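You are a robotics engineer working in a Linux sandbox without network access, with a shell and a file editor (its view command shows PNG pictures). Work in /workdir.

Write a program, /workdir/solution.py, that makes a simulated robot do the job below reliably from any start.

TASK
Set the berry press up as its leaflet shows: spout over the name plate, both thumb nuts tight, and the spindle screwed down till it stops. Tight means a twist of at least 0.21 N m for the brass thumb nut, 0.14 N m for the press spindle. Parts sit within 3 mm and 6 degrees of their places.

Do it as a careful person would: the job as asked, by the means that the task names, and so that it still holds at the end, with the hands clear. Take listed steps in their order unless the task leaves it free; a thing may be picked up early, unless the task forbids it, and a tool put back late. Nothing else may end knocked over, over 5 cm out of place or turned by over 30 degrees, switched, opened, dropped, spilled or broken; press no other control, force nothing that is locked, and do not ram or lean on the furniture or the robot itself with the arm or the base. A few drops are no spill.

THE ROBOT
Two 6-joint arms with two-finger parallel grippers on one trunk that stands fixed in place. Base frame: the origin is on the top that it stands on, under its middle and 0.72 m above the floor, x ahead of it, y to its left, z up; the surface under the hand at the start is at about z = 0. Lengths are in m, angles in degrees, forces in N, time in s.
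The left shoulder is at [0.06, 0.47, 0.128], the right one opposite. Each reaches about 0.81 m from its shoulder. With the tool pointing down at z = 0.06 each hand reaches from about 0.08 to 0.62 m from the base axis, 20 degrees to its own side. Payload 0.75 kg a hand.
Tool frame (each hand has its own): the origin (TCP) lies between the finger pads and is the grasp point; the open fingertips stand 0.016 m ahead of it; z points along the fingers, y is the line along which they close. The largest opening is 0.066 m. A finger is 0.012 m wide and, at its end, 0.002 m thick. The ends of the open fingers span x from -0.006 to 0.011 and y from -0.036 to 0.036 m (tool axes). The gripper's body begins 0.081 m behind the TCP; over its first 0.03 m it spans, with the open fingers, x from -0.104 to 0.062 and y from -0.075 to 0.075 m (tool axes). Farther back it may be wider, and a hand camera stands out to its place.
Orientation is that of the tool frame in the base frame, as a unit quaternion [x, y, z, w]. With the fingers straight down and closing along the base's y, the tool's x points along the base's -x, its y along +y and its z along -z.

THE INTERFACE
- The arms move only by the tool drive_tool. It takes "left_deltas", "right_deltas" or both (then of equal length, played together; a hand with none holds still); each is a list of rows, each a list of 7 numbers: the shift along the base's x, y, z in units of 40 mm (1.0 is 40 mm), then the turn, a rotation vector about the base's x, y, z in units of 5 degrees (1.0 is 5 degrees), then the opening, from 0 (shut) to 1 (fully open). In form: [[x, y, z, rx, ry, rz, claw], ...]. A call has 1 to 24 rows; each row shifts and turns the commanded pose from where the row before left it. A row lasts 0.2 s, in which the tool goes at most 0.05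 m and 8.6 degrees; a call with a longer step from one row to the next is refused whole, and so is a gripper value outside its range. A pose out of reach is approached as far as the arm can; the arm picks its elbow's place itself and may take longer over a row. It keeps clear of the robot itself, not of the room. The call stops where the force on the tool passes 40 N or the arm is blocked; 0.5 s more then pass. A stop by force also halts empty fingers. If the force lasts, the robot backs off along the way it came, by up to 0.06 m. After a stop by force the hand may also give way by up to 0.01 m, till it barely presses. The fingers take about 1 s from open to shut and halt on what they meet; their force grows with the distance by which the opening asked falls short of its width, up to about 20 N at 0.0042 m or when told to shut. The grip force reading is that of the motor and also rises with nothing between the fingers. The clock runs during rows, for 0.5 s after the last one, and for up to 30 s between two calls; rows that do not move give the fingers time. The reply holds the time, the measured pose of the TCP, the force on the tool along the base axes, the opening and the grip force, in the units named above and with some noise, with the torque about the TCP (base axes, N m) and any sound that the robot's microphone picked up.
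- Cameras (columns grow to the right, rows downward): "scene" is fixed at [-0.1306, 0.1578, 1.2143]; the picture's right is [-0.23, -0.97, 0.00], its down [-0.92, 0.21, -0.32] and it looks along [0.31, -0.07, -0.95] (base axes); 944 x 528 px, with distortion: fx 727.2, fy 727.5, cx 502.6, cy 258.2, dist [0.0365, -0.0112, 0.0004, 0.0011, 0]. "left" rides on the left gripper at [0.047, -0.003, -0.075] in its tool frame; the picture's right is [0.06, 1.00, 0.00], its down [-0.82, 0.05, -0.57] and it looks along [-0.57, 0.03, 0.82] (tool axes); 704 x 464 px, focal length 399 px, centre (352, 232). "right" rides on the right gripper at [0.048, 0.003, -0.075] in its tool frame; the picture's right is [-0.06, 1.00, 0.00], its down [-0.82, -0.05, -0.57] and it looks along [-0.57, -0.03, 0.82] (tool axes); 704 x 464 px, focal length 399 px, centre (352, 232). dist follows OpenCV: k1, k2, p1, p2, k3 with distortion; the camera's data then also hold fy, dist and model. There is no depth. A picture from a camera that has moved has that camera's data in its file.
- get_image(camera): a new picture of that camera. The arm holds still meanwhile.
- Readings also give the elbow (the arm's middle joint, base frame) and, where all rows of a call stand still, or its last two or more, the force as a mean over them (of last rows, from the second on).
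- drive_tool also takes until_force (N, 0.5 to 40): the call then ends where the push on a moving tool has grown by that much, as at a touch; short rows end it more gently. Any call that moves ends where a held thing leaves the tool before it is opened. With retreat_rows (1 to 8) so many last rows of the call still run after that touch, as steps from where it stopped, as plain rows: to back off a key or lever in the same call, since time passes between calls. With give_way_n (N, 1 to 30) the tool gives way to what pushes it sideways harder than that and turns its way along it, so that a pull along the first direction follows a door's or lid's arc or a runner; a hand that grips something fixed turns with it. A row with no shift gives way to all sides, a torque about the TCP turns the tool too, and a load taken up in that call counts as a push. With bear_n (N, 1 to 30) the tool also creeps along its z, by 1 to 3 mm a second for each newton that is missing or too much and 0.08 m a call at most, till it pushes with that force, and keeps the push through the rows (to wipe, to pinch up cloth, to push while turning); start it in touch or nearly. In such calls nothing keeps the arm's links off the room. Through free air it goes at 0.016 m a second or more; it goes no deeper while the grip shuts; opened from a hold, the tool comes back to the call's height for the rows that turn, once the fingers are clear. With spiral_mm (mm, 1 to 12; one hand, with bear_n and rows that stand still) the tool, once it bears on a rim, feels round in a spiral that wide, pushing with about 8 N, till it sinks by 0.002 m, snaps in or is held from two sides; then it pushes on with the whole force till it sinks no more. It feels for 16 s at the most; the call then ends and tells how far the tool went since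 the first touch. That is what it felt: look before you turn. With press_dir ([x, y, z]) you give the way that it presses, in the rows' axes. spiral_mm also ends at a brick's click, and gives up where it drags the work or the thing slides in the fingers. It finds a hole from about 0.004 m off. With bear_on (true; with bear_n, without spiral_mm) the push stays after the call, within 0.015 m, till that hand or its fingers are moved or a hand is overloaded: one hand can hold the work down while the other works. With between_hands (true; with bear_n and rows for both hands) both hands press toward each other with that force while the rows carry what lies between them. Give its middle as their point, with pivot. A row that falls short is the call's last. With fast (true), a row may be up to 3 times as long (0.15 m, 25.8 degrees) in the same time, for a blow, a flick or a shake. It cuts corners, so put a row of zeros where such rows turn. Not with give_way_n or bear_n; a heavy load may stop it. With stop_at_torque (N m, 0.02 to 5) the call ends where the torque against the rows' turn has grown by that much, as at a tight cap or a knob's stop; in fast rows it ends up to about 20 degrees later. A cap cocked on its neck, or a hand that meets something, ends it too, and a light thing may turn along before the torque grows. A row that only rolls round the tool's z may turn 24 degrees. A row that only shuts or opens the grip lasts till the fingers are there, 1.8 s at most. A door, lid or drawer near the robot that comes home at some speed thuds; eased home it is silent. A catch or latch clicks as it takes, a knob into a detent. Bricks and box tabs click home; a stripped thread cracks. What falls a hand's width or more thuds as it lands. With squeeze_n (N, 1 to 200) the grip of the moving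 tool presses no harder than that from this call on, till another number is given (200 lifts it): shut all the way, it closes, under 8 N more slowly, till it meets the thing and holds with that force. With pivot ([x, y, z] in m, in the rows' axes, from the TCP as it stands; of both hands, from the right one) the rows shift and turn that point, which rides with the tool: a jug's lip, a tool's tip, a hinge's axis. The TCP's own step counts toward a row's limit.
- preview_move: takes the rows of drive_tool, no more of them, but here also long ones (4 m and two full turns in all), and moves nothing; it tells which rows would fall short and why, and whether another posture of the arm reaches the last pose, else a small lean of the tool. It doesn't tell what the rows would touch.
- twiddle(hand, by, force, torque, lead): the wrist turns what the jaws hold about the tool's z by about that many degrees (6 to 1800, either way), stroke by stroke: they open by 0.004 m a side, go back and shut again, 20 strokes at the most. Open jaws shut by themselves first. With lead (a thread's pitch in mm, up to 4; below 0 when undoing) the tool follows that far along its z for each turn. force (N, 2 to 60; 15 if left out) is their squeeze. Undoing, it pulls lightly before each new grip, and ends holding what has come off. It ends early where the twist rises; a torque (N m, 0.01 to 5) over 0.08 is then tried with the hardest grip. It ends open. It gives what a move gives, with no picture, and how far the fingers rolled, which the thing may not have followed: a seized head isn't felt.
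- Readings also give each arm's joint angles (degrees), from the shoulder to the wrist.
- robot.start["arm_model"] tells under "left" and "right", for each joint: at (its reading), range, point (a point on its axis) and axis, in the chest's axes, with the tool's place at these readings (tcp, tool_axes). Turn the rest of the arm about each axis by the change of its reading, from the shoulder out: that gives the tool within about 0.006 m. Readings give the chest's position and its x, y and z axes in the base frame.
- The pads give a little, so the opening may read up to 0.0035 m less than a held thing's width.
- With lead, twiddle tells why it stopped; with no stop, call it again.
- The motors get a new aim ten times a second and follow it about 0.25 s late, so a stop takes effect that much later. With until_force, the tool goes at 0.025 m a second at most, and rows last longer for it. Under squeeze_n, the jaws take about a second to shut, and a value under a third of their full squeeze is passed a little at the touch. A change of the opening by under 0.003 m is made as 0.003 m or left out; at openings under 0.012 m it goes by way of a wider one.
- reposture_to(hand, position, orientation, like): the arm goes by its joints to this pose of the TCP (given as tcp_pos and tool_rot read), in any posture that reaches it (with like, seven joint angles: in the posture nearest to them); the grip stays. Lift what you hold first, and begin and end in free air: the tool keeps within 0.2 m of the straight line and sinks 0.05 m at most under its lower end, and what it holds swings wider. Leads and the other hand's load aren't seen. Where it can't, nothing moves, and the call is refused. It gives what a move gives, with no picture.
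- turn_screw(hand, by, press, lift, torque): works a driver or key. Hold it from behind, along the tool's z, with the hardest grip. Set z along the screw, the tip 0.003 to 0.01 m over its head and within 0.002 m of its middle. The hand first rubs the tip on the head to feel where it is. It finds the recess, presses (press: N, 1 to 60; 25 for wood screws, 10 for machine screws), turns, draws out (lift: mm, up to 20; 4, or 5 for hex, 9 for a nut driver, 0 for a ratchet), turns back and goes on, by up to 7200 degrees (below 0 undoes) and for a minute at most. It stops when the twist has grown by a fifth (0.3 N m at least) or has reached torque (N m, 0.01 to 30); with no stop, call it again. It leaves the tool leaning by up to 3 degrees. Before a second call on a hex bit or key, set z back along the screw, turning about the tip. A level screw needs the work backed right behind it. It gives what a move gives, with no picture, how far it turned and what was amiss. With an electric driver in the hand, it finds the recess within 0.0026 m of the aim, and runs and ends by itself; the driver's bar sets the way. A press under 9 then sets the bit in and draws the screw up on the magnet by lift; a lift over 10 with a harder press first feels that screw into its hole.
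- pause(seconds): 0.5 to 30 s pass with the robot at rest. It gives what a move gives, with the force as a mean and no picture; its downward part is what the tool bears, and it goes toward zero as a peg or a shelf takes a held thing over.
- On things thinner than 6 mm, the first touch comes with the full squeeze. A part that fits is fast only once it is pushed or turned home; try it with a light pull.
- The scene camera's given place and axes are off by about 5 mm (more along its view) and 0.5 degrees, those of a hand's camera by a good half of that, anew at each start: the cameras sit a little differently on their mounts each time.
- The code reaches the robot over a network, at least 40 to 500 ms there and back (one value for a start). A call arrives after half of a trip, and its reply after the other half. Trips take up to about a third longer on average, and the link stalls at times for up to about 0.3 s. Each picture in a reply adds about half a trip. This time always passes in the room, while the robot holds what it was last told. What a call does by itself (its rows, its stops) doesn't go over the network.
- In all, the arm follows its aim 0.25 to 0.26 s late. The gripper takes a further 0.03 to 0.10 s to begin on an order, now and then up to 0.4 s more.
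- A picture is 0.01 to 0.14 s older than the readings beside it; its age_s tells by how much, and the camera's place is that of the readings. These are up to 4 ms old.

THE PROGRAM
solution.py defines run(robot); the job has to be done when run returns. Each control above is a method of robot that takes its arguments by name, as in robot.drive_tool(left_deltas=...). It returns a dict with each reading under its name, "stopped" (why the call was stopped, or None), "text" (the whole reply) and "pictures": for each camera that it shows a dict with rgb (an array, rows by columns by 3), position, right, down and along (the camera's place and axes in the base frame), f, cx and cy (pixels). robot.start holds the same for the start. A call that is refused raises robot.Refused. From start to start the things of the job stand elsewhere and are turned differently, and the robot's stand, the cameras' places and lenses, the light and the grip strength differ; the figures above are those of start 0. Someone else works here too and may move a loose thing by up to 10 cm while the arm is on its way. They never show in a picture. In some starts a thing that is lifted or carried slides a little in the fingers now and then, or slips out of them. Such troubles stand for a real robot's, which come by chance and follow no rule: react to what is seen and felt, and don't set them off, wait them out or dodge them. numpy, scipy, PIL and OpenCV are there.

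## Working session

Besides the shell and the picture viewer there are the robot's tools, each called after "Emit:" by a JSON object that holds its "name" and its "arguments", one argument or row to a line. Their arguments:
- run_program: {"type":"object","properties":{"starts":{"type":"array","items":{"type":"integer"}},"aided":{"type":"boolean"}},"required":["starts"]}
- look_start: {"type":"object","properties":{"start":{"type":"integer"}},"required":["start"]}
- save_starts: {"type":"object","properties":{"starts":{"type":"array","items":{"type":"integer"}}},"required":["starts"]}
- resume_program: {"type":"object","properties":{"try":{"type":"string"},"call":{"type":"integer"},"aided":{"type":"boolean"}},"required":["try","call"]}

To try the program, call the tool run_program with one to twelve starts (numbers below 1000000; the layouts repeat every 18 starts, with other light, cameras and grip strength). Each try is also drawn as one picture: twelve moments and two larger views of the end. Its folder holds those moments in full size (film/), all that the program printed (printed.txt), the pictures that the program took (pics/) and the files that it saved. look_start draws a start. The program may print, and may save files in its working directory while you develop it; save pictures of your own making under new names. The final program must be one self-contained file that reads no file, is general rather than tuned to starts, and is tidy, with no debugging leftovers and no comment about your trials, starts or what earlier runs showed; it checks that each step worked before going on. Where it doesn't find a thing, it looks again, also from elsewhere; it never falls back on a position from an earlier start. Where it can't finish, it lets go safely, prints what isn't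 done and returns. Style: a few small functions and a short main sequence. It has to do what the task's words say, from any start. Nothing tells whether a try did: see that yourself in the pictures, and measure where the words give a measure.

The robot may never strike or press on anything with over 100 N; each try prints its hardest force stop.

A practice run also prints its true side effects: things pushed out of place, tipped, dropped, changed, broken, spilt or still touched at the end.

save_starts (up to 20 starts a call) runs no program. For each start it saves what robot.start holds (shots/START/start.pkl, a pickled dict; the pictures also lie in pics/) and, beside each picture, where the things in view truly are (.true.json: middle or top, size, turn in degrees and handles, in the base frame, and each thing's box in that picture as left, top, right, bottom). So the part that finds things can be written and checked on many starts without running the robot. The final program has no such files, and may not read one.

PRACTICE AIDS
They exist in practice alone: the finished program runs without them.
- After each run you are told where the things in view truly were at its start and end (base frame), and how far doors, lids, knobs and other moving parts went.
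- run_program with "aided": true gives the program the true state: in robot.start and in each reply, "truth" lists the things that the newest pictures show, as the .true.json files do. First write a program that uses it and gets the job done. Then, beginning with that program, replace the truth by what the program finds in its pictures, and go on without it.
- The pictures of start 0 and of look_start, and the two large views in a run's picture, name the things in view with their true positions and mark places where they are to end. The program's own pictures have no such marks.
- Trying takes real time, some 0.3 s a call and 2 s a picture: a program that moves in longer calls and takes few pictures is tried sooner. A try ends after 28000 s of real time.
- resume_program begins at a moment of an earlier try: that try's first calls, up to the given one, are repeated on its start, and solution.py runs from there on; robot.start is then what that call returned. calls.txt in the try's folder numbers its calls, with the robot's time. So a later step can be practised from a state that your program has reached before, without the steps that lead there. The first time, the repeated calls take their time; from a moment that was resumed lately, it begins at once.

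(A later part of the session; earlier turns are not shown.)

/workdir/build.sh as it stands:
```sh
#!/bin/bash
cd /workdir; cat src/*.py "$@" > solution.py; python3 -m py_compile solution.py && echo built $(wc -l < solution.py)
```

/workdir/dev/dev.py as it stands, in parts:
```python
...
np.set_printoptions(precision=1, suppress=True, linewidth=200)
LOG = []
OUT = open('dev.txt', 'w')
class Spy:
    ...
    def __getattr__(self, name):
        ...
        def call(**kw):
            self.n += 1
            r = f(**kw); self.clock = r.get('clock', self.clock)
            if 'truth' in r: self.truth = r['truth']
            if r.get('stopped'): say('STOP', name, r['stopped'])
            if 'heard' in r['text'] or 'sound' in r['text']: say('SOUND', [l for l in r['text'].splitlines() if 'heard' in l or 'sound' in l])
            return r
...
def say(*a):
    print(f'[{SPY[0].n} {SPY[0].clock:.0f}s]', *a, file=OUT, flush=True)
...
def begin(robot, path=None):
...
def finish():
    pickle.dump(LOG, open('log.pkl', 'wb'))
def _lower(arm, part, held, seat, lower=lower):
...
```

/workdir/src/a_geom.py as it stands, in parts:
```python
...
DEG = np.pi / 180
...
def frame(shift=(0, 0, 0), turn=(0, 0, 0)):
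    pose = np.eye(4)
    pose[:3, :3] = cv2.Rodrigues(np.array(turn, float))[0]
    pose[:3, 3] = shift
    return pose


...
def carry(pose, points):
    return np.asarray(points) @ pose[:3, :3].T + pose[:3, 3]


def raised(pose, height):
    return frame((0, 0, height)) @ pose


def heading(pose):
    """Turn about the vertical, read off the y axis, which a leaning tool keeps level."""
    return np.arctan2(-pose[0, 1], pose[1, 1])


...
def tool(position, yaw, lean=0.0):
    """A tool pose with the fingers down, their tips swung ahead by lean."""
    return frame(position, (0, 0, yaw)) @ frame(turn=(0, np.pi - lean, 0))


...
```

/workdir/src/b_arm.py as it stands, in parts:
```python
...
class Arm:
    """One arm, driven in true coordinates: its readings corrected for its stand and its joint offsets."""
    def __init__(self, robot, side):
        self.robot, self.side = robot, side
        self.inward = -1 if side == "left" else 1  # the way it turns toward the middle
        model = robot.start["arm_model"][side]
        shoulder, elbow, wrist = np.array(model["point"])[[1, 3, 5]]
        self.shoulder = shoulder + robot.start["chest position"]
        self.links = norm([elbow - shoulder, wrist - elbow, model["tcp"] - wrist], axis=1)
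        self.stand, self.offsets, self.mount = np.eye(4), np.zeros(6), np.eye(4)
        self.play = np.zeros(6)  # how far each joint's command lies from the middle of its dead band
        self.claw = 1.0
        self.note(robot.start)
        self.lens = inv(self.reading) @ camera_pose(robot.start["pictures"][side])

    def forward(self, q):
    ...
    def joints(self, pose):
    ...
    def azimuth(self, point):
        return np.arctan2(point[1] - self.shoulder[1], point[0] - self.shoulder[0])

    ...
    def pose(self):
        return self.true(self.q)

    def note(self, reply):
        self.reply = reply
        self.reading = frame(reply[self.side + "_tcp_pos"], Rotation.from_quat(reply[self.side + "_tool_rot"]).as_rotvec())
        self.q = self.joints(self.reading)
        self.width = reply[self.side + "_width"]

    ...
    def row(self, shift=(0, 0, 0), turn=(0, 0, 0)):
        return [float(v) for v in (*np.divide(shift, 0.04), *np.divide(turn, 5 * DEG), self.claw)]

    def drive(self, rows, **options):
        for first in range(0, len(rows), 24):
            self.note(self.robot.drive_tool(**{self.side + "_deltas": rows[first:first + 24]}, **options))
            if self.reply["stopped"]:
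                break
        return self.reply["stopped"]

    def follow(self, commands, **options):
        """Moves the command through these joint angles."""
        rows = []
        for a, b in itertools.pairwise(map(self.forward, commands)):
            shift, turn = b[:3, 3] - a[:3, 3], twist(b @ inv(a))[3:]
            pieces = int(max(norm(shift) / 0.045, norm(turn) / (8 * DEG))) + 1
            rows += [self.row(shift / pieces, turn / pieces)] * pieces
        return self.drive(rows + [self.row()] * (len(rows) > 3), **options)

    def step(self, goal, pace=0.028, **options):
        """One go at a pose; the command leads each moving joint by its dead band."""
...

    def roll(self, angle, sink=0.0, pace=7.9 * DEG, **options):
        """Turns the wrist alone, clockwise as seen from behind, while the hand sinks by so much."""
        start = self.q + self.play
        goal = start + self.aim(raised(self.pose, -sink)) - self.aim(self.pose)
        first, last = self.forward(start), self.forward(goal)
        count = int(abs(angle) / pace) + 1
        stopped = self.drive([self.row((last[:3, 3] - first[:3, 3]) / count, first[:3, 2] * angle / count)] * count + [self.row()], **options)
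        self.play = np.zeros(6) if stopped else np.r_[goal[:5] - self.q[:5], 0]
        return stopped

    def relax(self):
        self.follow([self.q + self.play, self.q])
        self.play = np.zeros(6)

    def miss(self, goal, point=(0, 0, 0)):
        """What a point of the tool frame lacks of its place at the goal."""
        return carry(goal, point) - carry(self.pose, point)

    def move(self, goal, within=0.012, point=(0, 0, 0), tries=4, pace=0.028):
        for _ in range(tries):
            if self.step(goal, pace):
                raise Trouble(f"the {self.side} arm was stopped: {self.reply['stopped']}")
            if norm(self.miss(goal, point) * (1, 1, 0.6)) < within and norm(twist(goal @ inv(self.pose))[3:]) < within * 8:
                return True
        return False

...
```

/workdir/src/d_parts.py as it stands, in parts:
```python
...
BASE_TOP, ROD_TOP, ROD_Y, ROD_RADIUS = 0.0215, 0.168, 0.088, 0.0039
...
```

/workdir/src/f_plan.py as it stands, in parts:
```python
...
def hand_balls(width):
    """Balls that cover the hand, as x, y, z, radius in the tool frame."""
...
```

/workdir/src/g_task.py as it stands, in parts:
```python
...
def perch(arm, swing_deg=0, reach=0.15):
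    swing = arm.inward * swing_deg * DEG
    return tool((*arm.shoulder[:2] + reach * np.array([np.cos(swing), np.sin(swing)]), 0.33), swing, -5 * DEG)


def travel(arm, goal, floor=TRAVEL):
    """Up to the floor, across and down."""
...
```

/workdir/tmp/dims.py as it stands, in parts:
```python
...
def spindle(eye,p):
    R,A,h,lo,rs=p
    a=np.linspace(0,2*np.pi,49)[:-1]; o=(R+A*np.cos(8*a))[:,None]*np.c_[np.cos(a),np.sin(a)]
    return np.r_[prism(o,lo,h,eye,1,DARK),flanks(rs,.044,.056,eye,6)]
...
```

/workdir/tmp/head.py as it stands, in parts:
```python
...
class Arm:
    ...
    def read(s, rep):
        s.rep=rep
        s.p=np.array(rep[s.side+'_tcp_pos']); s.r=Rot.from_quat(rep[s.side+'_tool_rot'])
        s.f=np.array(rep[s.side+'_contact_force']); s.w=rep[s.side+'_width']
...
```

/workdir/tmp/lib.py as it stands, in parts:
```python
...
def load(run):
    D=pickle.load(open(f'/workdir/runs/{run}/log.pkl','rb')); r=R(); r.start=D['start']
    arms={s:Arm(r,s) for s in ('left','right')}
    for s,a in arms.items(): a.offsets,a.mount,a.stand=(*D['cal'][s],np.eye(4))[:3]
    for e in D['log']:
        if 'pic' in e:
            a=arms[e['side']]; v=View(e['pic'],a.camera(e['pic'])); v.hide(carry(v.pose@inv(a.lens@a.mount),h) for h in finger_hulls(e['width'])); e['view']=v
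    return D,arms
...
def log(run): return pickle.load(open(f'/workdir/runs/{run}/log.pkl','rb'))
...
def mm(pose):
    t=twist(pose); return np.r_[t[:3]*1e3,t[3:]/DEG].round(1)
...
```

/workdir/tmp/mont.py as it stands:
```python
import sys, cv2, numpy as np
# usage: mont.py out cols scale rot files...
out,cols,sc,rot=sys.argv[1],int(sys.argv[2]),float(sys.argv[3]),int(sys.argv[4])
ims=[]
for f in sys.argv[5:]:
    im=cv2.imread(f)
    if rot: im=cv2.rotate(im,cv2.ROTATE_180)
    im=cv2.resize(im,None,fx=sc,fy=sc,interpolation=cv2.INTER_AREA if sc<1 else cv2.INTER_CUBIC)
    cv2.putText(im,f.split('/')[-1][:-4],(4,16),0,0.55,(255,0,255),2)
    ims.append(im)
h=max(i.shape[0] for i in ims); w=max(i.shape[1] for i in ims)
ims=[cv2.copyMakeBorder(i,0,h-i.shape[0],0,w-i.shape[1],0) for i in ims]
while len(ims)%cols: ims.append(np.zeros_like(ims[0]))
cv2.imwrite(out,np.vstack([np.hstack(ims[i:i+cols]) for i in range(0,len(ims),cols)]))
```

View /workdir/runs/026_start0/film.png

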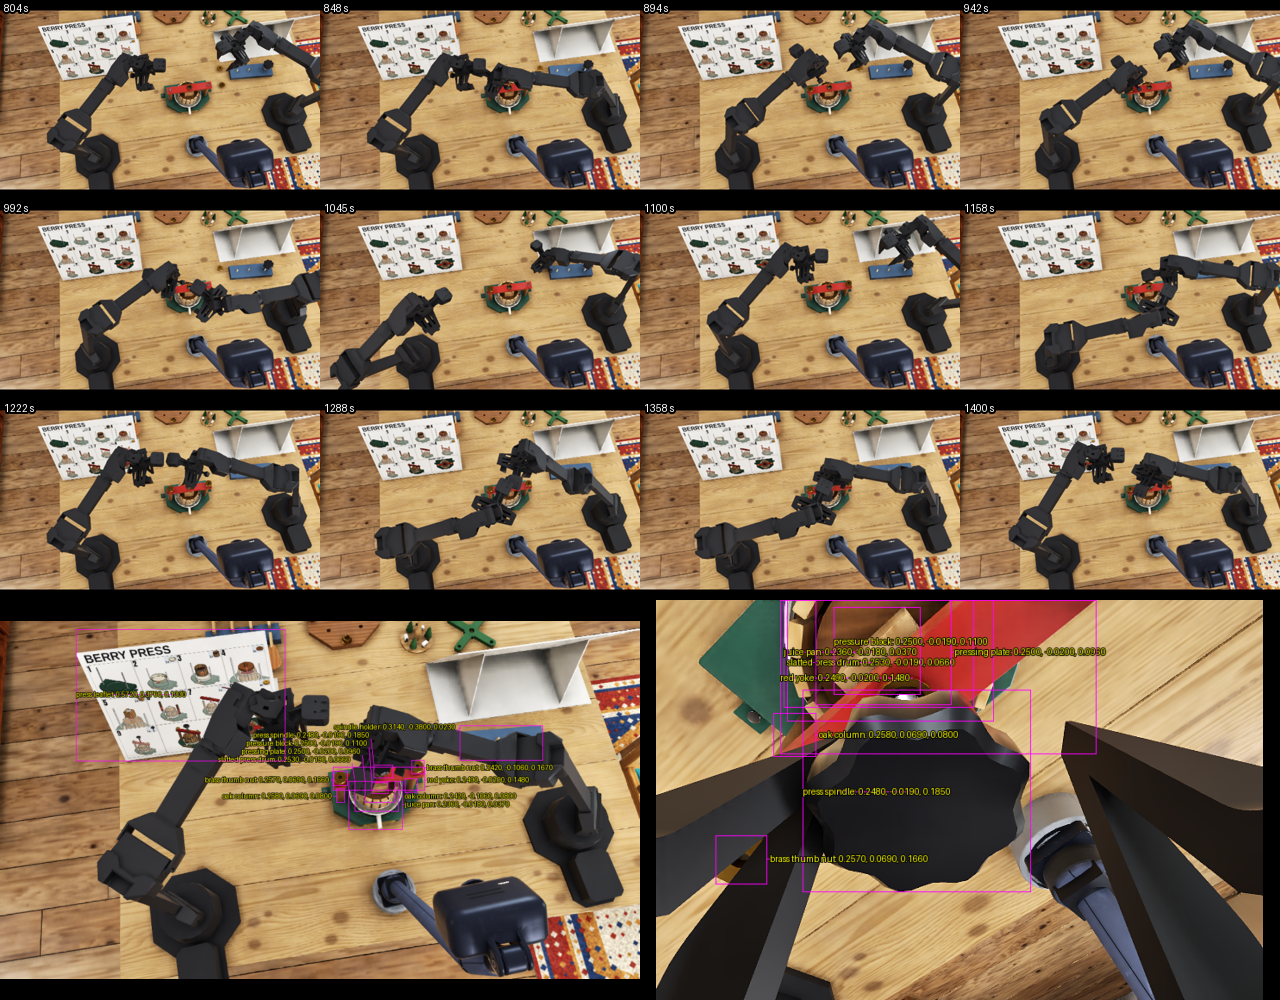

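```bash
cd /workdir && sed -n 608,660p runs/026_start0/calls.txt | cut -c1-260; ls runs/026_start0 runs/026_start0/film
```

```text
608 890.1 s get_image
609 894.5 s drive_tool
610 895.7 s drive_tool
611 895.7 s get_image
612 897.4 s drive_tool
613 898.4 s drive_tool
614 899.4 s drive_tool
615 900.4 s drive_tool
616 901.8 s drive_tool
617 907.2 s drive_tool
618 908.5 s drive_tool
619 910.9 s drive_tool
620 911.0 s get_image
621 912.3 s drive_tool
622 913.2 s drive_tool
623 914.2 s drive_tool
624 915.8 s drive_tool
625 921.2 s drive_tool
626 922.6 s drive_tool
627 925.0 s drive_tool
628 925.1 s get_image
629 926.1 s drive_tool
630 927.1 s drive_tool
631 928.1 s drive_tool
632 929.5 s drive_tool
633 934.9 s drive_tool
634 936.2 s drive_tool
635 938.6 s drive_tool
636 938.7 s get_image
637 939.8 s drive_tool
638 940.7 s drive_tool
639 941.7 s drive_tool
640 943.1 s drive_tool
641 948.5 s drive_tool
642 950.3 s drive_tool
643 952.7 s drive_tool
644 952.8 s get_image
645 953.8 s drive_tool
646 954.8 s drive_tool
647 955.8 s drive_tool
648 957.4 s drive_tool
649 962.7 s drive_tool
650 964.1 s drive_tool
651 966.5 s drive_tool
652 966.6 s get_image
653 968.1 s drive_tool
654 969.1 s drive_tool
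655 970.1 s drive_tool
656 976.1 s drive_tool
657 977.3 s drive_tool
658 978.5 s drive_tool
659 979.5 s drive_tool
660 979.6 s get_image
runs/026_start0:
calls.txt
dev.txt
film
film.png
log.pkl
pics
printed.txt
solution.py
state608.pkl
state663.pkl
state756.pkl
state787.pkl
state902.pkl
state954.pkl

runs/026_start0/film:
00_804s.png
01_848s.png
02_894s.png
03_942s.png
04_992s.png
05_1045s.png
06_1100s.png
07_1158s.png
08_1222s.png
09_1288s.png
10_1358s.png
11_1400s.png
```

```bash
cd /workdir && cat > tmp/t18.py <<'E'
exec(open('/workdir/tmp/lib.py').read())
def arms_of(path):
    S=pickle.load(open(path,'rb')); A=[]
    for d in S['arms']:
        a=Arm.__new__(Arm); a.__dict__.update(d); A.append(a)
    return S,A
def balls(pose,w):
    b=hand_balls(w); return np.c_[carry(pose,b[:,:3]),b[:,3]]
def gap(p,w,q,v):
    a,b=balls(p,w),balls(q,v); return (norm(a[:,None,:3]-b[:,:3],axis=-1)-a[:,None,3]-b[:,3]).min()
for st,who,y,z in ((608,0,ROD_Y,.178),(756,1,-ROD_Y,.178),(902,1,0,.23)):
    S,A=arms_of(f'runs/026_start0/state{st}.pkl'); a,o=A[who],A[1-who]; c=carry(S['base'],(0,y,z))
    print(st,'observer',mm(o.pose)[:3],round(heading(o.pose)/DEG),[round(1e3*gap(tool(c,a.azimuth(c)+k*DEG),.04,o.pose,.066)) for k in range(90,-91,-20)])
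for run in ('025_start0','026_start0','022_start0'):
  L=log(run)
  for i,e in enumerate(L):
    if e['tag']=='gauge' and len(e['views'])==3:
        o,a=(A if e['part'] not in ('pan','drum','plate','block') else A[::-1])
        P=[v[1]@inv(k.lens@k.mount) for v,k in zip(e['views'],(o,o,a))]
        path=o.path(P[0],P[1],np.linspace(0,1,7))
        print(run,e['n'],e['part'],[round(1e3*gap(p,.066,P[2],.03)) for p in path])
E
python3 tmp/t18.py; python3 tmp/mont.py tmp/m.png 2 0.7 0 runs/026_start0/film/0{8,9}_*.png runs/026_start0/film/10_*.png runs/026_start0/film/03_*.png
```

```text
608 observer [290.5 -91.3 277.9] 105 [70, 70, 70, 70, 55, 54, 55, 68, 70, 70]
756 observer [275.4  50.  276.2] -105 [72, 72, 70, 57, 58, 58, 72, 72, 72, 72]
902 observer [114.9  76.4 338.5] -40 [56, 53, 56, 74, 74, 74, 74, 74, 74, 74]
025_start0 582 nut [78, 71, 68, 71, 69, 67, 73]
025_start0 589 nut [74, 64, 62, 68, 78, 78, 83]
025_start0 624 nut [73, 61, 54, 52, 55, 64, 78]
025_start0 640 nut [64, 49, 39, 36, 39, 42, 54]
025_start0 657 nut [75, 62, 53, 50, 53, 61, 74]
025_start0 673 nut [58, 46, 38, 37, 43, 53, 68]
025_start0 707 nut [92, 76, 64, 59, 60, 68, 81]
025_start0 715 nut [81, 70, 64, 64, 70, 80, 95]
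025_start0 750 nut [66, 54, 48, 47, 52, 62, 77]
025_start0 768 nut [70, 56, 46, 42, 44, 52, 65]
025_start0 788 nut [61, 48, 39, 35, 38, 47, 61]
025_start0 822 spindle [51, 46, 47, 35, 24, 20, 24]
025_start0 828 spindle [31, 25, 28, 38, 50, 49, 54]
025_start0 843 spindle [77, 68, 66, 60, 55, 59, 70]
025_start0 854 spindle [54, 50, 52, 62, 64, 69, 79]
025_start0 872 spindle [93, 82, 76, 73, 72, 76, 85]
025_start0 889 spindle [86, 76, 70, 72, 74, 78, 88]
025_start0 907 spindle [80, 66, 57, 52, 53, 60, 71]
025_start0 930 spindle [80, 70, 64, 63, 67, 77, 88]
025_start0 954 spindle [83, 70, 53, 34, 26, 30, 44]
026_start0 583 nut [77, 68, 66, 69, 68, 68, 73]
026_start0 591 nut [85, 79, 80, 70, 66, 68, 75]
026_start0 663 nut [66, 54, 48, 47, 52, 63, 77]
026_start0 726 nut [71, 62, 59, 61, 65, 67, 75]
026_start0 735 nut [73, 61, 57, 62, 67, 71, 79]
026_start0 787 nut [39, 24, 14, 12, 18, 31, 48]
026_start0 850 spindle [58, 52, 49, 33, 22, 19, 24]
026_start0 857 spindle [23, 17, 21, 32, 46, 45, 51]
026_start0 881 spindle [56, 51, 47, 31, 22, 21, 29]
026_start0 954 spindle [51, 37, 32, 38, 45, 50, 61]
```

View /workdir/tmp/m.png

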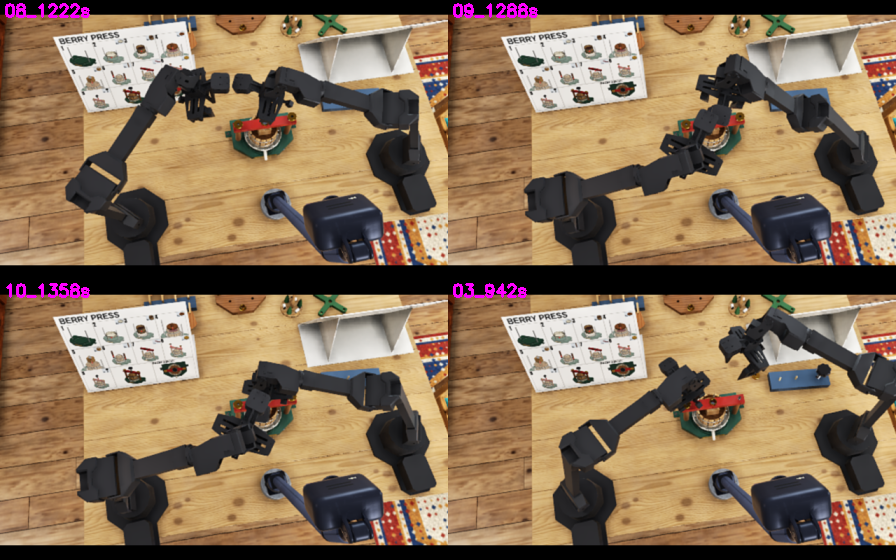

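```bash
cd /workdir && python3 - <<'E'
s=open('dev/dev.py').read()
s=s.replace("LOG = []\n","LOG = []; CALLS = []\n")
s=s.replace("            if 'truth' in r:","            CALLS.append((self.n, name, kw, {k: v for k, v in r.items() if k != 'pictures'}))\n            if 'truth' in r:")
s=s.replace("    pickle.dump(LOG, open('log.pkl', 'wb'))","    pickle.dump(LOG, open('log.pkl', 'wb')); pickle.dump(CALLS, open('calls.pkl', 'wb'))")
open('dev/dev.py','w').write(s)
E
cat > dev/e2.py <<'E'
def run(robot):
    bench, X = begin(robot, '/workdir/runs/022_start0/state550.pkl')
    try:
        travel(bench.right, perch(bench.right, 65))
        for arm, c in ((bench.left, carry(bench.base, (0, ROD_Y, .2))), (bench.right, carry(bench.base, (0, 0, .225)))):
            goal = tool(c, arm.azimuth(c) + 90 * DEG)
            travel(arm, goal); arm.move(goal, .0015); arm.relax()
            def show(tag):
                say(tag, 'miss', arm.miss(goal) * 1e3, 'tilt', (arm.pose[:2, 2]) / DEG, 'q', arm.q / DEG, 'F', arm.reply[arm.side + '_contact_force'])
            show('start'); say(arm.reply['text'])
            for k in range(2):
                arm.roll(np.pi, .0011); show('fwd')
                arm.roll(-np.pi, pace=23 * DEG); show('back fast')
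                arm.drive([arm.row()] * 3); show('wait')
            arm.move(goal, .0015); arm.relax(); show('recentred')
            z = arm.reading[:3, 2]
            for k, back in enumerate((23, 8, 8, 12)):
                arm.drive([arm.row(turn=z * np.pi / 23)] * 23 + [arm.row()]); show('fwd same axis')
                arm.drive([arm.row(turn=-z * np.pi / back)] * back + [arm.row()]); show(f'back {back}')
            say(arm.reply['text'])
            travel(arm, perch(arm, 65))
    finally:
        finish()
E
./build.sh dev/dev.py dev/e2.py
```

```text
built 1066
```

Emit:
{"name": "resume_program", "arguments": {
  "try": "022_start0",
  "call": 550
}}

```text
start 0: the program ran to its end; ended at 950 s after 48 calls; force stops 0; side effects: none; picture: runs/027_start0/film.png
truly, at the start (base frame, m): juice pan middle [0.17, 0.199, 0.013], turned -102.0 degrees; slatted press drum middle [0.213, 0.406, 0.038], turned -96.0 degrees; pressing plate middle [0.386, 0.297, 0.018], turned -108.0 degrees; pressure block middle [0.355, 0.16, 0.02], turned -90.0 degrees; red yoke middle [0.181, -0.3, 0.012], turned -96.0 degrees; oak column middle [0.325, -0.305, 0.082], turned -99.0 degrees; oak column middle [0.316, -0.365, 0.082], turned -99.0 degrees; press spindle middle [0.303, -0.449, 0.047], turned -99.0 degrees; brass thumb nut middle [0.274, -0.213, 0.008], turned -94.0 degrees; brass thumb nut middle [0.369, -0.23, 0.008], turned -120.0 degrees; carousel leaflet middle [0.485, -0.46, 0.133], turned 85.0 degrees; spindle holder middle [0.314, -0.38, 0.023], turned -99.0 degrees; press leaflet middle [0.572, 0.376, 0.133], turned -95.0 degrees
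truly, at the end (base frame, m): juice pan middle [0.236, -0.018, 0.037], turned -97.0 degrees; slatted press drum middle [0.253, -0.019, 0.066], turned -150.0 degrees; pressing plate middle [0.25, -0.02, 0.096], turned -121.0 degrees; pressure block middle [0.25, -0.019, 0.11], turned -95.0 degrees; red yoke middle [0.249, -0.02, 0.148], turned -95.0 degrees; oak column middle [0.242, -0.107, 0.08], turned -80.0 degrees; oak column middle [0.258, 0.069, 0.08], turned -82.0 degrees; press spindle middle [0.303, -0.449, 0.047], turned -99.0 degrees; brass thumb nut middle [0.274, -0.213, 0.008], turned -94.0 degrees; brass thumb nut middle [0.369, -0.23, 0.008], turned -120.0 degrees; spindle holder middle [0.314, -0.38, 0.023], turned -99.0 degrees
```

```bash
cd /workdir && cat runs/027_start0/dev.txt | cut -c1-700
```

```text
[556 818s] start miss [-0.6 -0.6  1.5] tilt [-0.1 -0.2] q [-63.2  29.4  60.1  -0.3  91.7 -94.5] F [2.6, -3.1, 0.7]
[556 818s] clock: 817.9
left_tcp_pos: [0.2597, 0.0713, 0.1976]
left_tool_rot: [-0.269, 0.963, 0.01, -0.005]
left_contact_force: [2.6, -3.1, 0.7]
left_moment: [0.08, 0.01, -0.01]
left_width: 0.066
left_gripper_force: 0.1
left_joint angles: [63.2, 18.2, 0.0, 71.2, 0.4, 91.9, 94.4]
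left_elbow: [0.1281, 0.3361, 0.3941]
right_tcp_pos: [0.1243, -0.3229, 0.3365]
right_tool_rot: [-0.55, 0.835, 0.0, -0.016]
right_contact_force: [1.3, 1.0, -1.7]
right_moment: [0.1, -0.04, 0.05]
right_width: 0.066
right_gripper_force: 0.1
right_joint angles: [65.2, -32.0, 0.0, 98.0, 1.1, 115.6, -1.1]
right_elbow: [0.0149, -0.5679, 0.414]
left joints allow a turn about the tool's z of: [270.0, -80.0]
chest position: [0.0, -0.0001, 0.1282]
chest axes: [[1.0, 0.0, 0.0], [0.0, 1.0, 0.0], [0.0, 0.0, 1.0]]
[557 823s] fwd miss [-0.2 -2.6 -3.9] tilt [-1.   2.2] q [-63.3  30.9  56.8  -0.1  96.   85.2] F [-2.7, 5.4, -1.8]
[558 826s] back fast miss [-1.3  1.3  8.1] tilt [-0.4  0.4] q [-63.3  30.3  60.   -0.3  91.6 -94.6] F [2.9, -5.3, 1.5]
[559 827s] wait miss [-1.3  1.2  8. ] tilt [-0.4  0.5] q [-63.3  30.4  59.9  -0.3  91.8 -94.6] F [3.3, -6.3, 1.4]
[560 832s] fwd miss [ 0.4 -2.5 -3.6] tilt [-1.2  2.5] q [-63.3  31.1  56.6  -0.1  96.4  85.2] F [-2.5, 4.6, -3.1]
[561 835s] back fast miss [-1.4  1.9  6.7] tilt [-0.5  0.5] q [-63.3  30.6  59.4  -0.4  92.1 -94.6] F [1.9, -4.0, 1.1]
[562 836s] wait miss [-1.4  1.9  6.7] tilt [-0.5  0.5] q [-63.3  30.6  59.4  -0.4  92.1 -94.6] F [2.2, -5.0, -0.4]
[565 839s] recentred miss [ 0.2  1.1 -0.1] tilt [-0.2 -0.4] q [-63.4  29.6  59.5  -0.5  92.  -94.1] F [-0.6, 0.4, -1.5]
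[566 844s] fwd same axis miss [-1.5 -0.8 -9.7] tilt [-1.7  2.6] q [-63.1  32.   54.1  -0.5  98.3  85.6] F [-2.3, 5.3, -2.4]
[567 849s] back 23 miss [-2.5  2.   2.7] tilt [-0.1 -0.3] q [-63.2  30.   59.5  -0.4  91.7 -93.9] F [3.1, -2.4, -0.5]
[568 855s] fwd same axis miss [-0.7 -1.  -9.9] tilt [-1.5  2.5] q [-63.2  31.8  54.4  -0.4  98.1  85.5] F [-1.3, 3.9, -0.2]
[569 857s] back 8 miss [-2.9  3.4  1.5] tilt [-0.3 -0.2] q [-63.1  30.5  58.5  -0.5  92.4 -94. ] F [2.6, -5.2, 1.3]
[570 862s] fwd same axis miss [-0.3 -0.7 -9.1] tilt [-1.7  2.4] q [-63.1  31.8  54.5  -0.7  98.   85.6] F [-2.7, 4.5, -1.9]
[571 865s] back 8 miss [-2.2  3.4  1.3] tilt [-0.1 -0.2] q [-63.3  30.3  58.7  -0.3  92.2 -94.1] F [3.3, -5.8, 1.5]
[572 870s] fwd same axis miss [-0.6 -0.7 -9.5] tilt [-1.9  2.4] q [-63.   31.9  54.3  -0.8  98.2  85.3] F [-3.4, 5.8, -2.7]
[573 874s] back 12 miss [-3.3  3.2  2. ] tilt [-0.2 -0.4] q [-63.1  30.3  58.8  -0.5  92.  -94.2] F [2.3, -3.9, 1.6]
[573 874s] clock: 873.5
left_tcp_pos: [0.2624, 0.0676, 0.1971]
left_tool_rot: [-0.268, 0.963, 0.009, -0.006]
left_contact_force: [2.3, -3.9, 1.6]
left_moment: [-0.05, 0.01, 0.0]
left_width: 0.066
left_gripper_force: 0.0
left_joint angles: [63.1, 19.1, 0.0, 70.0, 0.5, 92.1, 94.1]
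left_elbow: [0.1301, 0.332, 0.3921]
right_tcp_pos: [0.1243, -0.3229, 0.3367]
right_tool_rot: [-0.55, 0.835, 0.0, -0.016]
right_contact_force: [1.4, 1.1, -2.5]
right_moment: [0.09, 0.01, 0.04]
right_width: 0.066
right_gripper_force: 0.1
right_joint angles: [65.2, -32.0, 0.0, 97.9, 1.1, 115.6, -1.1]
right_elbow: [0.0149, -0.5679, 0.414]
left joints allow a turn about the tool's z of: [270.0, -80.0]
chest position: [0.0, -0.0001, 0.1282]
chest axes: [[1.0, 0.0, 0.0], [0.0, 1.0, 0.0], [0.0, 0.0, 1.0]]
[580 889s] start miss [1.8 2.4 5.2] tilt [-0.3 -0.8] q [ 67.3  38.2  41.5   2.5  97.9 -90.5] F [2.1, 5.9, 3.2]
[580 889s] clock: 888.7
left_tcp_pos: [0.1197, 0.3392, 0.3487]
left_tool_rot: [0.497, 0.866, 0.015, -0.059]
left_contact_force: [0.0, -0.6, -4.0]
left_moment: [-0.09, -0.03, 0.01]
left_width: 0.066
left_gripper_force: 0.0
left_joint angles: [62.4, -30.9, 0.0, 95.0, 2.6, 122.6, 3.9]
left_elbow: [0.012, 0.561, 0.4161]
right_tcp_pos: [0.2418, -0.0123, 0.223]
right_tool_rot: [0.982, -0.189, -0.017, -0.025]
right_contact_force: [2.1, 5.9, 3.2]
right_moment: [-0.1, 0.02, -0.02]
right_width: 0.066
right_gripper_force: 0.1
right_joint angles: [67.3, 27.0, 0.0, 52.7, 2.5, 98.0, -90.6]
right_elbow: [0.1331, -0.2961, 0.3682]
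right joints allow a turn about the tool's z of: [260.0, -80.0]
chest position: [0.0, -0.0001, 0.1282]
chest axes: [[1.0, 0.0, 0.0], [0.0, 1.0, 0.0], [0.0, 0.0, 1.0]]
[581 894s] fwd miss [ 2.9  4.7 -4.9] tilt [-1.3 -3.6] q [ 67.4  41.2  34.6   2.3 104.8  89.2] F [-1.1, -3.4, -0.2]
[582 896s] back fast miss [ 2.8 -0.1 11. ] tilt [-0.5 -1.3] q [ 67.6  39.   41.3   2.5  97.9 -90.3] F [2.3, 7.9, 2.8]
[583 898s] wait miss [ 2.8 -0.1 11. ] tilt [-0.5 -1.3] q [ 67.6  39.   41.3   2.5  97.9 -90.3] F [4.0, 7.6, 2.8]
[584 903s] fwd miss [ 3.9  3.1 -4.7] tilt [-1.4 -3.6] q [ 67.6  41.6  33.9   2.4 105.1  89.3] F [-2.9, -7.0, -3.6]
[585 906s] back fast miss [ 1.7 -0.3 12.1] tilt [-0.7 -1.4] q [ 67.4  39.2  41.1   2.6  98.  -90.5] F [1.6, 4.9, 1.4]
[586 907s] wait miss [ 1.7 -0.3 12.1] tilt [-0.7 -1.4] q [ 67.4  39.2  41.1   2.6  98.  -90.5] F [3.0, 5.1, 1.4]
[588 908s] recentred miss [ 0.2 -1.  -4.2] tilt [0.  0.5] q [ 67.2  38.4  39.3   2.7  98.5 -90.7] F [1.9, 4.8, 2.7]
[589 914s] fwd same axis miss [  1.5   1.9 -13.5] tilt [-0.9 -1.8] q [ 67.2  41.   33.1   2.7 104.7  88.9] F [-0.2, 0.2, 0.5]
[590 919s] back 23 miss [ 0.4 -2.2  3.2] tilt [-0.1 -0.4] q [ 67.4  39.2  39.4   2.5  98.5 -90.5] F [2.5, 6.0, 3.0]
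[591 925s] fwd same axis miss [  1.8   1.7 -14. ] tilt [-0.8 -1.9] q [ 67.3  41.   33.    2.6 104.8  88.9] F [-3.0, -7.3, -3.8]
[592 927s] back 8 miss [ 0.2 -2.   3.5] tilt [-0.2 -0.6] q [ 67.4  39.4  39.2   2.5  98.8 -90.6] F [3.5, 7.8, 3.1]
[593 932s] fwd same axis miss [  3.    0.9 -13.9] tilt [-0.8 -2. ] q [ 67.5  41.2  32.6   2.5 105.   89.3] F [-1.6, -4.3, -2.6]
[594 935s] back 8 miss [-0.4 -3.   3.3] tilt [-0.1 -0.5] q [ 67.4  39.6  38.8   2.4  98.8 -90.6] F [3.0, 6.8, 3.1]
[595 940s] fwd same axis miss [  3.    1.1 -13.8] tilt [-0.7 -2. ] q [ 67.5  41.2  32.8   2.4 104.9  89.2] F [-0.8, 1.0, 1.2]
[596 943s] back 12 miss [ 0.8 -2.4  3.3] tilt [-0.3 -0.1] q [ 67.3  39.   39.8   2.8  98.2 -90.7] F [2.2, 7.3, 2.8]
[596 943s] clock: 943.4
left_tcp_pos: [0.1196, 0.3392, 0.3488]
left_tool_rot: [0.497, 0.865, 0.015, -0.06]
left_contact_force: [0.5, -1.0, -3.2]
left_moment: [-0.11, -0.03, -0.02]
left_width: 0.066
left_gripper_force: 0.2
left_joint angles: [62.4, -30.9, 0.0, 95.0, 2.6, 122.6, 3.9]
left_elbow: [0.012, 0.561, 0.4161]
right_tcp_pos: [0.2428, -0.0075, 0.2251]
right_tool_rot: [0.982, -0.186, -0.018, -0.031]
right_contact_force: [2.2, 7.3, 2.8]
right_moment: [-0.13, -0.01, 0.01]
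right_width: 0.066
right_gripper_force: 0.1
right_joint angles: [67.3, 27.8, 0.0, 51.0, 2.7, 98.2, -90.7]
right_elbow: [0.1339, -0.2919, 0.3659]
right joints allow a turn about the tool's z of: [260.0, -80.0]
chest position: [0.0, -0.0001, 0.1282]
chest axes: [[1.0, 0.0, 0.0], [0.0, 1.0, 0.0], [0.0, 0.0, 1.0]]
```

```bash
cd /workdir
python3 - <<'E'
s=open('src/b_arm.py').read()
s=s.replace('''        self.note(robot.start)
        self.lens''','''        self.note(robot.start)
        self.axis = self.reading[:3, 2]  # the tool's z as commanded, which sagging joints do not quite follow
        self.lens''')
s=s.replace('''            self.note(self.robot.drive_tool(**{self.side + "_deltas": rows[first:first + 24]}, **options))
            if self.reply["stopped"]:
                break
        return self.reply["stopped"]
''','''            self.note(self.robot.drive_tool(**{self.side + "_deltas": rows[first:first + 24]}, **options))
            if self.reply["stopped"]:
                self.axis, self.play = self.reading[:3, 2], np.zeros(6)
                return self.reply["stopped"]
        for row in rows:
            self.axis = carry(frame(turn=np.multiply(row[3:6], 5 * DEG)), self.axis)
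        return None

    def restate(self):
        """Gives the command as a whole pose, so that its axis is known exactly. For free air only."""
        position, turn = self.reading[:3, 3], Rotation.from_matrix(self.reading[:3, :3])
        self.axis, self.play = self.reading[:3, 2], np.zeros(6)
        self.note(self.robot.reposture_to(hand=self.side, position=position.tolist(), orientation=turn.as_quat().tolist(),
                                          like=self.reply[self.side + "_joint angles"]))
''')
a=s.index('    def roll(');b=s.index('    def relax(')
s=s[:a]+'''    def roll(self, angle, shift=(0, 0, 0), pace=7.9 * DEG, **options):
        """Turns the wrist alone, clockwise as seen from behind, while the command shifts by so much."""
        count = int(abs(angle) / pace) + 1
        return self.drive([self.row(np.divide(shift, count), self.axis * angle / count)] * count + [self.row()], **options)

'''+s[b:]
open('src/b_arm.py','w').write(s)
E
cat > dev/e2.py <<'E'
def run(robot):
    bench, X = begin(robot, '/workdir/runs/022_start0/state550.pkl')
    try:
        for a in bench.arms: a.axis = a.reading[:3, 2]
        travel(bench.right, perch(bench.right, 65))
        for arm, c in ((bench.left, carry(bench.base, (0, ROD_Y, .2))), (bench.right, carry(bench.base, (0, 0, .225)))):
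            goal = tool(c, arm.azimuth(c) + 135 * DEG)
            def show(tag):
                say(tag, 'miss', arm.miss(goal) * 1e3, 'tilt', (arm.pose[:2, 2]) / DEG, 'q', arm.q / DEG, 'F', arm.reply[arm.side + '_contact_force'], arm.reply[arm.side + '_moment'])
            travel(arm, raised(goal, .03)); show('above')
            arm.restate(); show('restated'); say(arm.reply['text'][:200])
            arm.move(goal, .0015); arm.relax(); show('start')
            for k in range(4):
                arm.roll(1.5 * np.pi, (0, 0, -.001), pace=(12, 16, 23, 23)[k] * DEG); show('fwd')
                arm.roll(-1.5 * np.pi, pace=23 * DEG); show('back fast')
            travel(arm, perch(arm, 65))
    finally:
        finish()
E
./build.sh dev/dev.py dev/e2.py
```

```text
built 1067
```

Emit:
{"name": "resume_program", "arguments": {
  "try": "022_start0",
  "call": 550
}}

```text
start 0: the program ran to its end; ended at 905 s after 33 calls; force stops 0; side effects: none; picture: runs/028_start0/film.png
truly, at the start (base frame, m): juice pan middle [0.17, 0.199, 0.013], turned -102.0 degrees; slatted press drum middle [0.213, 0.406, 0.038], turned -96.0 degrees; pressing plate middle [0.386, 0.297, 0.018], turned -108.0 degrees; pressure block middle [0.355, 0.16, 0.02], turned -90.0 degrees; red yoke middle [0.181, -0.3, 0.012], turned -96.0 degrees; oak column middle [0.325, -0.305, 0.082], turned -99.0 degrees; oak column middle [0.316, -0.365, 0.082], turned -99.0 degrees; press spindle middle [0.303, -0.449, 0.047], turned -99.0 degrees; brass thumb nut middle [0.274, -0.213, 0.008], turned -94.0 degrees; brass thumb nut middle [0.369, -0.23, 0.008], turned -120.0 degrees; carousel leaflet middle [0.485, -0.46, 0.133], turned 85.0 degrees; spindle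 holder middle [0.314, -0.38, 0.023], turned -99.0 degrees; press leaflet middle [0.572, 0.376, 0.133], turned -95.0 degrees
truly, at the end (base frame, m): juice pan middle [0.236, -0.018, 0.037], turned -97.0 degrees; slatted press drum middle [0.253, -0.019, 0.066], turned -150.0 degrees; pressing plate middle [0.25, -0.02, 0.096], turned -121.0 degrees; pressure block middle [0.25, -0.019, 0.11], turned -95.0 degrees; red yoke middle [0.249, -0.02, 0.148], turned -95.0 degrees; oak column middle [0.242, -0.107, 0.08], turned -80.0 degrees; oak column middle [0.258, 0.069, 0.08], turned -82.0 degrees; press spindle middle [0.303, -0.449, 0.047], turned -99.0 degrees; brass thumb nut middle [0.274, -0.213, 0.008], turned -94.0 degrees; brass thumb nut middle [0.369, -0.23, 0.008], turned -120.0 degrees; spindle holder middle [0.314, -0.38, 0.023], turned -99.0 degrees
```

```bash
cd /workdir && cat runs/028_start0/dev.txt | cut -c1-300; cat runs/028_start0/printed.txt | tail
```

```text
[553 817s] above miss [  0.3   1.3 -22.8] tilt [-1.6  2.8] q [ -63.4   32.7   50.5   -0.4  101.4 -138.8] F [1.0, -3.5, 0.9] [-0.02, 0.0, 0.0]
[554 818s] restated miss [  0.2   1.7 -20.9] tilt [-1.8  2.9] q [ -63.4   32.9   50.5   -0.5  101.4 -139. ] F [-0.3, 0.2, 0.2] [-0.06, 0.03, 0.02]
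[554 818s] clock: 817.9
left_tcp_pos: [0.2589, 0.069, 0.2202]
left_tool_rot: [-0.612, 0.79, 0.042, 0.004]
left_contact_force: [-0.3, 0.2, 0.2]
left_moment: [-0.06, 0.03, 0.02]
left_width: 0.066
left_gripper_forc
[557 821s] start miss [-0.6 -0.1  0.1] tilt [ 0. -0.] q [ -63.3   29.6   59.6   -0.2   92.2 -139.1] F [0.8, -1.8, 1.3] [0.02, 0.0, 0.02]
[558 826s] fwd miss [-0.6 -0.6  0.1] tilt [-0.1  0.1] q [-63.3  29.6  59.5  -0.2  92.4 130.7] F [-1.5, 2.8, -2.0] [0.02, -0.02, 0.01]
[559 829s] back fast miss [-0.2  0.  -1.5] tilt [-0.1 -0.1] q [ -63.4   29.6   59.3   -0.3   92.5 -139. ] F [-1.8, 1.8, -1.4] [-0.11, -0.01, -0.02]
[560 834s] fwd miss [-1.8  0.8 -1.4] tilt [ 0.4 -0.2] q [-63.4  29.6  59.3   0.1  92.2 130.2] F [1.9, -2.5, 1.6] [0.05, 0.0, -0.01]
[561 837s] back fast miss [-0.7  0.5 -0.7] tilt [ 0.1 -0.1] q [ -63.4   29.6   59.3   -0.1   92.3 -139.2] F [-0.2, 0.7, -0.5] [0.01, 0.01, 0.0]
[562 840s] fwd miss [-1.3  1.1 -0. ] tilt [ 0.3 -0.3] q [-63.4  29.6  59.5  -0.   91.9 130.4] F [1.4, -2.9, 1.7] [0.09, 0.01, -0.03]
[563 843s] back fast miss [-0.4  0.9  1.6] tilt [ 0.1 -0.3] q [ -63.4   29.6   59.9   -0.2   91.7 -139. ] F [0.4, -1.6, 0.9] [-0.04, 0.0, -0.02]
[564 846s] fwd miss [-1.7  1.   1.6] tilt [ 0.3 -0.2] q [-63.4  29.7  59.7   0.   91.7 130.2] F [0.5, -2.0, 1.8] [0.09, 0.08, 0.01]
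[565 849s] back fast miss [-0.6  0.4  2.3] tilt [-0.  -0.2] q [ -63.3   29.6   60.    -0.2   91.7 -138.8] F [-1.3, 1.4, -1.6] [-0.08, -0.05, -0.01]
[569 865s] above miss [  1.2  -1.9 -20.2] tilt [-1.4 -1.7] q [  67.2   43.2   28.     3.2  107.7 -134.8] F [-3.2, -7.5, -4.4] [0.1, -0.07, -0.01]
[570 866s] restated miss [  0.9  -1.9 -17. ] tilt [-1.8 -2.3] q [  67.1   43.7   27.8    3.4  108.  -135. ] F [0.4, 0.3, 1.4] [-0.1, 0.06, 0.03]
[570 866s] clock: 865.8
left_tcp_pos: [0.1249, 0.3355, 0.3391]
left_tool_rot: [0.494, 0.867, 0.032, -0.061]
left_contact_force: [0.9, -0.4, -1.8]
left_moment: [-0.08, 0.0, -0.01]
left_width: 0.066
left_gripper_f
[573 869s] start miss [ 0.2 -1.2 -0.3] tilt [-0.  -0.1] q [  67.3   38.8   39.3    2.5   98.6 -135.8] F [-2.5, -4.7, -4.4] [0.08, -0.09, -0.01]
[574 874s] fwd miss [ 0.2 -1.8  2.3] tilt [-0.1 -0.2] q [ 67.3  39.   39.6   2.5  98.4 133.9] F [1.1, 2.3, 1.2] [-0.05, -0.02, 0.02]
[575 877s] back fast miss [-1.4 -1.2  3.4] tilt [ 0.  -0.3] q [  67.2   39.    39.8    2.3   98.2 -135.5] F [0.9, 3.5, 2.6] [-0.07, 0.07, 0.03]
[576 881s] fwd miss [-0.8 -1.2  5.2] tilt [-0.1 -0.4] q [ 67.3  38.9  40.3   2.4  97.9 134. ] F [0.2, 2.6, 0.2] [0.04, 0.0, 0.03]
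[577 884s] back fast miss [-1.2 -1.5  6.1] tilt [-0.1 -0.3] q [  67.2   39.    40.4    2.4   97.7 -135.6] F [2.1, 4.6, 3.0] [-0.1, 0.07, 0.03]
[578 888s] fwd miss [-1.  -1.5  6.1] tilt [-0.1 -0.4] q [ 67.3  39.   40.3   2.4  97.8 133.7] F [1.9, 3.0, 2.8] [-0.11, 0.0, -0.01]
[579 891s] back fast miss [-0.9 -1.4  9. ] tilt [-0.1 -0.6] q [  67.3   39.    40.9    2.4   97.4 -135.6] F [-0.1, -1.3, -0.8] [0.07, -0.04, -0.04]
[580 894s] fwd miss [-0.6 -1.3  9.1] tilt [-0.2 -0.6] q [ 67.3  38.9  41.    2.4  97.4 133.9] F [0.2, 1.5, 0.6] [0.0, -0.07, 0.0]
[581 897s] back fast miss [-1.1 -1.7 11. ] tilt [-0.2 -0.7] q [  67.2   39.2   41.     2.4   97.3 -135.9] F [1.6, 3.9, 0.6] [-0.05, 0.05, 0.01]
```

```bash
cd /workdir && cat > tmp/t19.py <<'E'
exec(open('/workdir/tmp/lib.py').read())
np.set_printoptions(precision=2)
def arms_of(path):
    S=pickle.load(open(path,'rb')); A={}
    for d in S['arms']:
        a=Arm.__new__(Arm); a.__dict__.update(d); A[a.side]=a
    return S,A
S,A=arms_of('runs/022_start0/state550.pkl')
C=pickle.load(open(f'runs/{sys.argv[1]}/calls.pkl','rb')); cmd={}
for n,name,kw,r in C:
    if name=='reposture_to': s=kw['hand']; cmd[s]=frame(kw['position'],Rotation.from_quat(kw['orientation']).as_rotvec())
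    elif name=='drive_tool':
        s='left' if 'left_deltas' in kw else 'right'
        if s not in cmd: continue
        for row in kw[s+'_deltas']:
            cmd[s][:3,3]+=np.array(row[:3])*.04; cmd[s][:3,:3]=frame(turn=np.array(row[3:6])*5*DEG)[:3,:3]@cmd[s][:3,:3]
    else: continue
    a=A[s]; q0=a.q; a.note(r)
    print(n,s[0],name[:5],'moved',(a.q-q0)/DEG,'cmd-q',(a.joints(cmd[s])-a.q)/DEG,'pos',(cmd[s][:3,3]-a.reading[:3,3])*1e3,r[s+'_contact_force'])
E
python3 tmp/t19.py 028_start0
```

```text
554 l repos moved [ -17.9    21.7   -29.8    20.89   23.04 -195.54] cmd-q [-0.01 -0.23 -0.02  0.05  0.03  0.16] pos [-0.1  0.4  1.9] [-0.3, 0.2, 0.2]
555 l drive moved [ 0.02 -2.5   9.69  0.4  -9.22 -0.16] cmd-q [-0.06 -2.15 -0.3   0.13 -0.04 -0.1 ] pos [-0.63  1.31 18.22] [2.5, -5.6, 0.7]
556 l drive moved [ 0.04 -0.82 -0.55 -0.23  0.16 -0.12] cmd-q [-0.15 -2.11 -1.2  -0.    0.27 -0.12] pos [-1.05 -0.52 22.68] [0.7, 0.2, -3.0]
557 l drive moved [-0.01 -0.01 -0.13  0.16 -0.07  0.15] cmd-q [ 0.   -1.12 -0.63 -0.02  0.14 -0.15] pos [ 0.02 -0.13 12.01] [0.8, -1.8, 1.3]
558 l drive moved [  0.06   0.02  -0.03  -0.07   0.16 269.86] cmd-q [-0.06 -1.15 -0.4   0.05 -0.22 -0.  ] pos [ 0.02 -0.63 11.01] [-1.5, 2.8, -2.0]
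559 l drive moved [  -0.06   -0.05   -0.23   -0.04    0.11 -269.7 ] cmd-q [ 0.   -1.1  -0.17  0.1  -0.33 -0.3 ] pos [ 0.42 -0.03  9.41] [-1.8, 1.8, -1.4]
560 l drive moved [ -0.03   0.04  -0.05   0.39  -0.33 269.15] cmd-q [ 0.03 -1.15  0.08 -0.29 -0.2   0.55] pos [-1.18  0.67  8.51] [1.9, -2.5, 1.6]
561 l drive moved [  -0.      0.03    0.09   -0.26    0.12 -269.34] cmd-q [ 0.03 -1.18 -0.   -0.04 -0.32 -0.11] pos [-0.08  0.47  9.21] [-0.2, 0.7, -0.5]
562 l drive moved [ -0.    -0.05   0.21   0.1   -0.43 269.56] cmd-q [ 0.04 -1.14 -0.01 -0.14 -0.08  0.33] pos [-0.68  0.97  8.91] [1.4, -2.9, 1.7]
563 l drive moved [  -0.01   -0.01    0.32   -0.19   -0.17 -269.42] cmd-q [ 0.05 -1.13 -0.33  0.05  0.09 -0.25] pos [ 0.22  0.87 10.51] [0.4, -1.6, 0.9]
564 l drive moved [  0.04   0.09  -0.14   0.25   0.   269.22] cmd-q [ 0.01 -1.23  0.02 -0.2  -0.11  0.53] pos [-1.08  0.87  9.51] [0.5, -2.0, 1.8]
565 l drive moved [   0.02   -0.09    0.27   -0.27   -0.02 -268.99] cmd-q [-0.01 -1.14 -0.25  0.07 -0.08 -0.47] pos [ 0.02  0.37 10.21] [-1.3, 1.4, -1.6]
566 l drive moved [  2.24 -39.63  25.08  -3.03  19.22 106.19] cmd-q [ 0.06 -1.48  0.17 -0.11  0.46  0.58] pos [-3.33  5.78  4.86] [0.9, -2.4, 1.9]
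567 l drive moved [-1.57 -8.81  0.37  1.99 10.3  28.44] cmd-q [-0.44 -1.   -0.76  0.15  0.46  0.11] pos [-2.6   3.59  6.08] [1.4, -1.5, -0.9]
570 r repos moved [ 27.56  37.85 -56.12 -23.34  28.53 -67.94] cmd-q [ 0.07 -0.45  0.13 -0.14 -0.31  0.16] pos [-0.2  0.   3.3] [0.4, 0.3, 1.4]
571 r drive moved [  0.31  -4.36  12.88  -1.03 -10.08  -0.14] cmd-q [ 0.07 -2.4  -0.21 -0.13 -0.18 -0.45] pos [-1.29 -2.77 21.81] [2.4, 7.2, 2.7]
572 r drive moved [-0.07 -0.39 -1.44  0.07  0.76 -0.73] cmd-q [-0.3  -2.73 -0.36  0.28 -0.23 -0.23] pos [ 0.02 -4.08 25.6 ] [-0.1, 0.2, -3.4]
573 r drive moved [ 0.01 -0.08  0.06  0.06 -0.07  0.02] cmd-q [-0.09 -1.19  0.09 -0.03 -0.38 -0.13] pos [ 0.39 -1.32  9.94] [-2.5, -4.7, -4.4]
574 r drive moved [  0.02   0.17   0.22   0.02  -0.23 269.65] cmd-q [-0.11 -1.43  0.17 -0.05 -0.39  0.2 ] pos [ 0.39 -1.92 11.54] [1.1, 2.3, 1.2]
575 r drive moved [  -0.13   -0.01    0.24   -0.16   -0.21 -269.34] cmd-q [ 0.02 -1.42 -0.06  0.11 -0.18 -0.46] pos [-1.21 -1.42 12.74] [0.9, 3.5, 2.6]
576 r drive moved [  0.05  -0.07   0.46   0.06  -0.28 269.47] cmd-q [-0.03 -1.42 -0.22  0.05 -0.14  0.06] pos [-0.51 -1.42 13.54] [0.2, 2.6, 0.2]
577 r drive moved [  -0.04    0.03    0.13    0.04   -0.2  -269.58] cmd-q [ 0.01 -1.45 -0.35  0.01  0.06 -0.36] pos [-0.91 -1.72 14.44] [2.1, 4.6, 3.0]
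578 r drive moved [  0.03   0.03  -0.05  -0.03   0.07 269.31] cmd-q [-0.02 -1.54 -0.    0.04 -0.24  0.32] pos [-0.71 -1.72 13.44] [1.9, 3.0, 2.8]
579 r drive moved [   0.01    0.02    0.53   -0.01   -0.34 -269.29] cmd-q [-0.03 -1.56 -0.53  0.05  0.1  -0.39] pos [-0.61 -1.62 16.34] [-0.1, -1.3, -0.8]
580 r drive moved [  0.02  -0.06   0.12   0.04  -0.04 269.47] cmd-q [-0.05 -1.56 -0.36  0.01 -0.09  0.14] pos [-0.21 -1.52 15.44] [0.2, 1.5, 0.6]
581 r drive moved [  -0.03    0.21    0.01   -0.01   -0.07 -269.82] cmd-q [-0.02 -1.77 -0.37  0.01 -0.02 -0.05] pos [-0.71 -1.92 17.34] [1.6, 3.9, 0.6]
582 r drive moved [  1.4  -48.41  41.23  -4.    10.97 107.62] cmd-q [-0.5  -1.13 -0.17  0.27  0.58  0.11] pos [-1.02 -5.56  5.41] [1.3, 2.6, 3.1]
583 r drive moved [-3.51 -9.93  2.21  2.54 10.23 27.4 ] cmd-q [-0.26 -0.77 -0.44 -0.03  0.47  0.09] pos [-0.95 -3.99  4.21] [-0.2, 2.3, 2.4]
```

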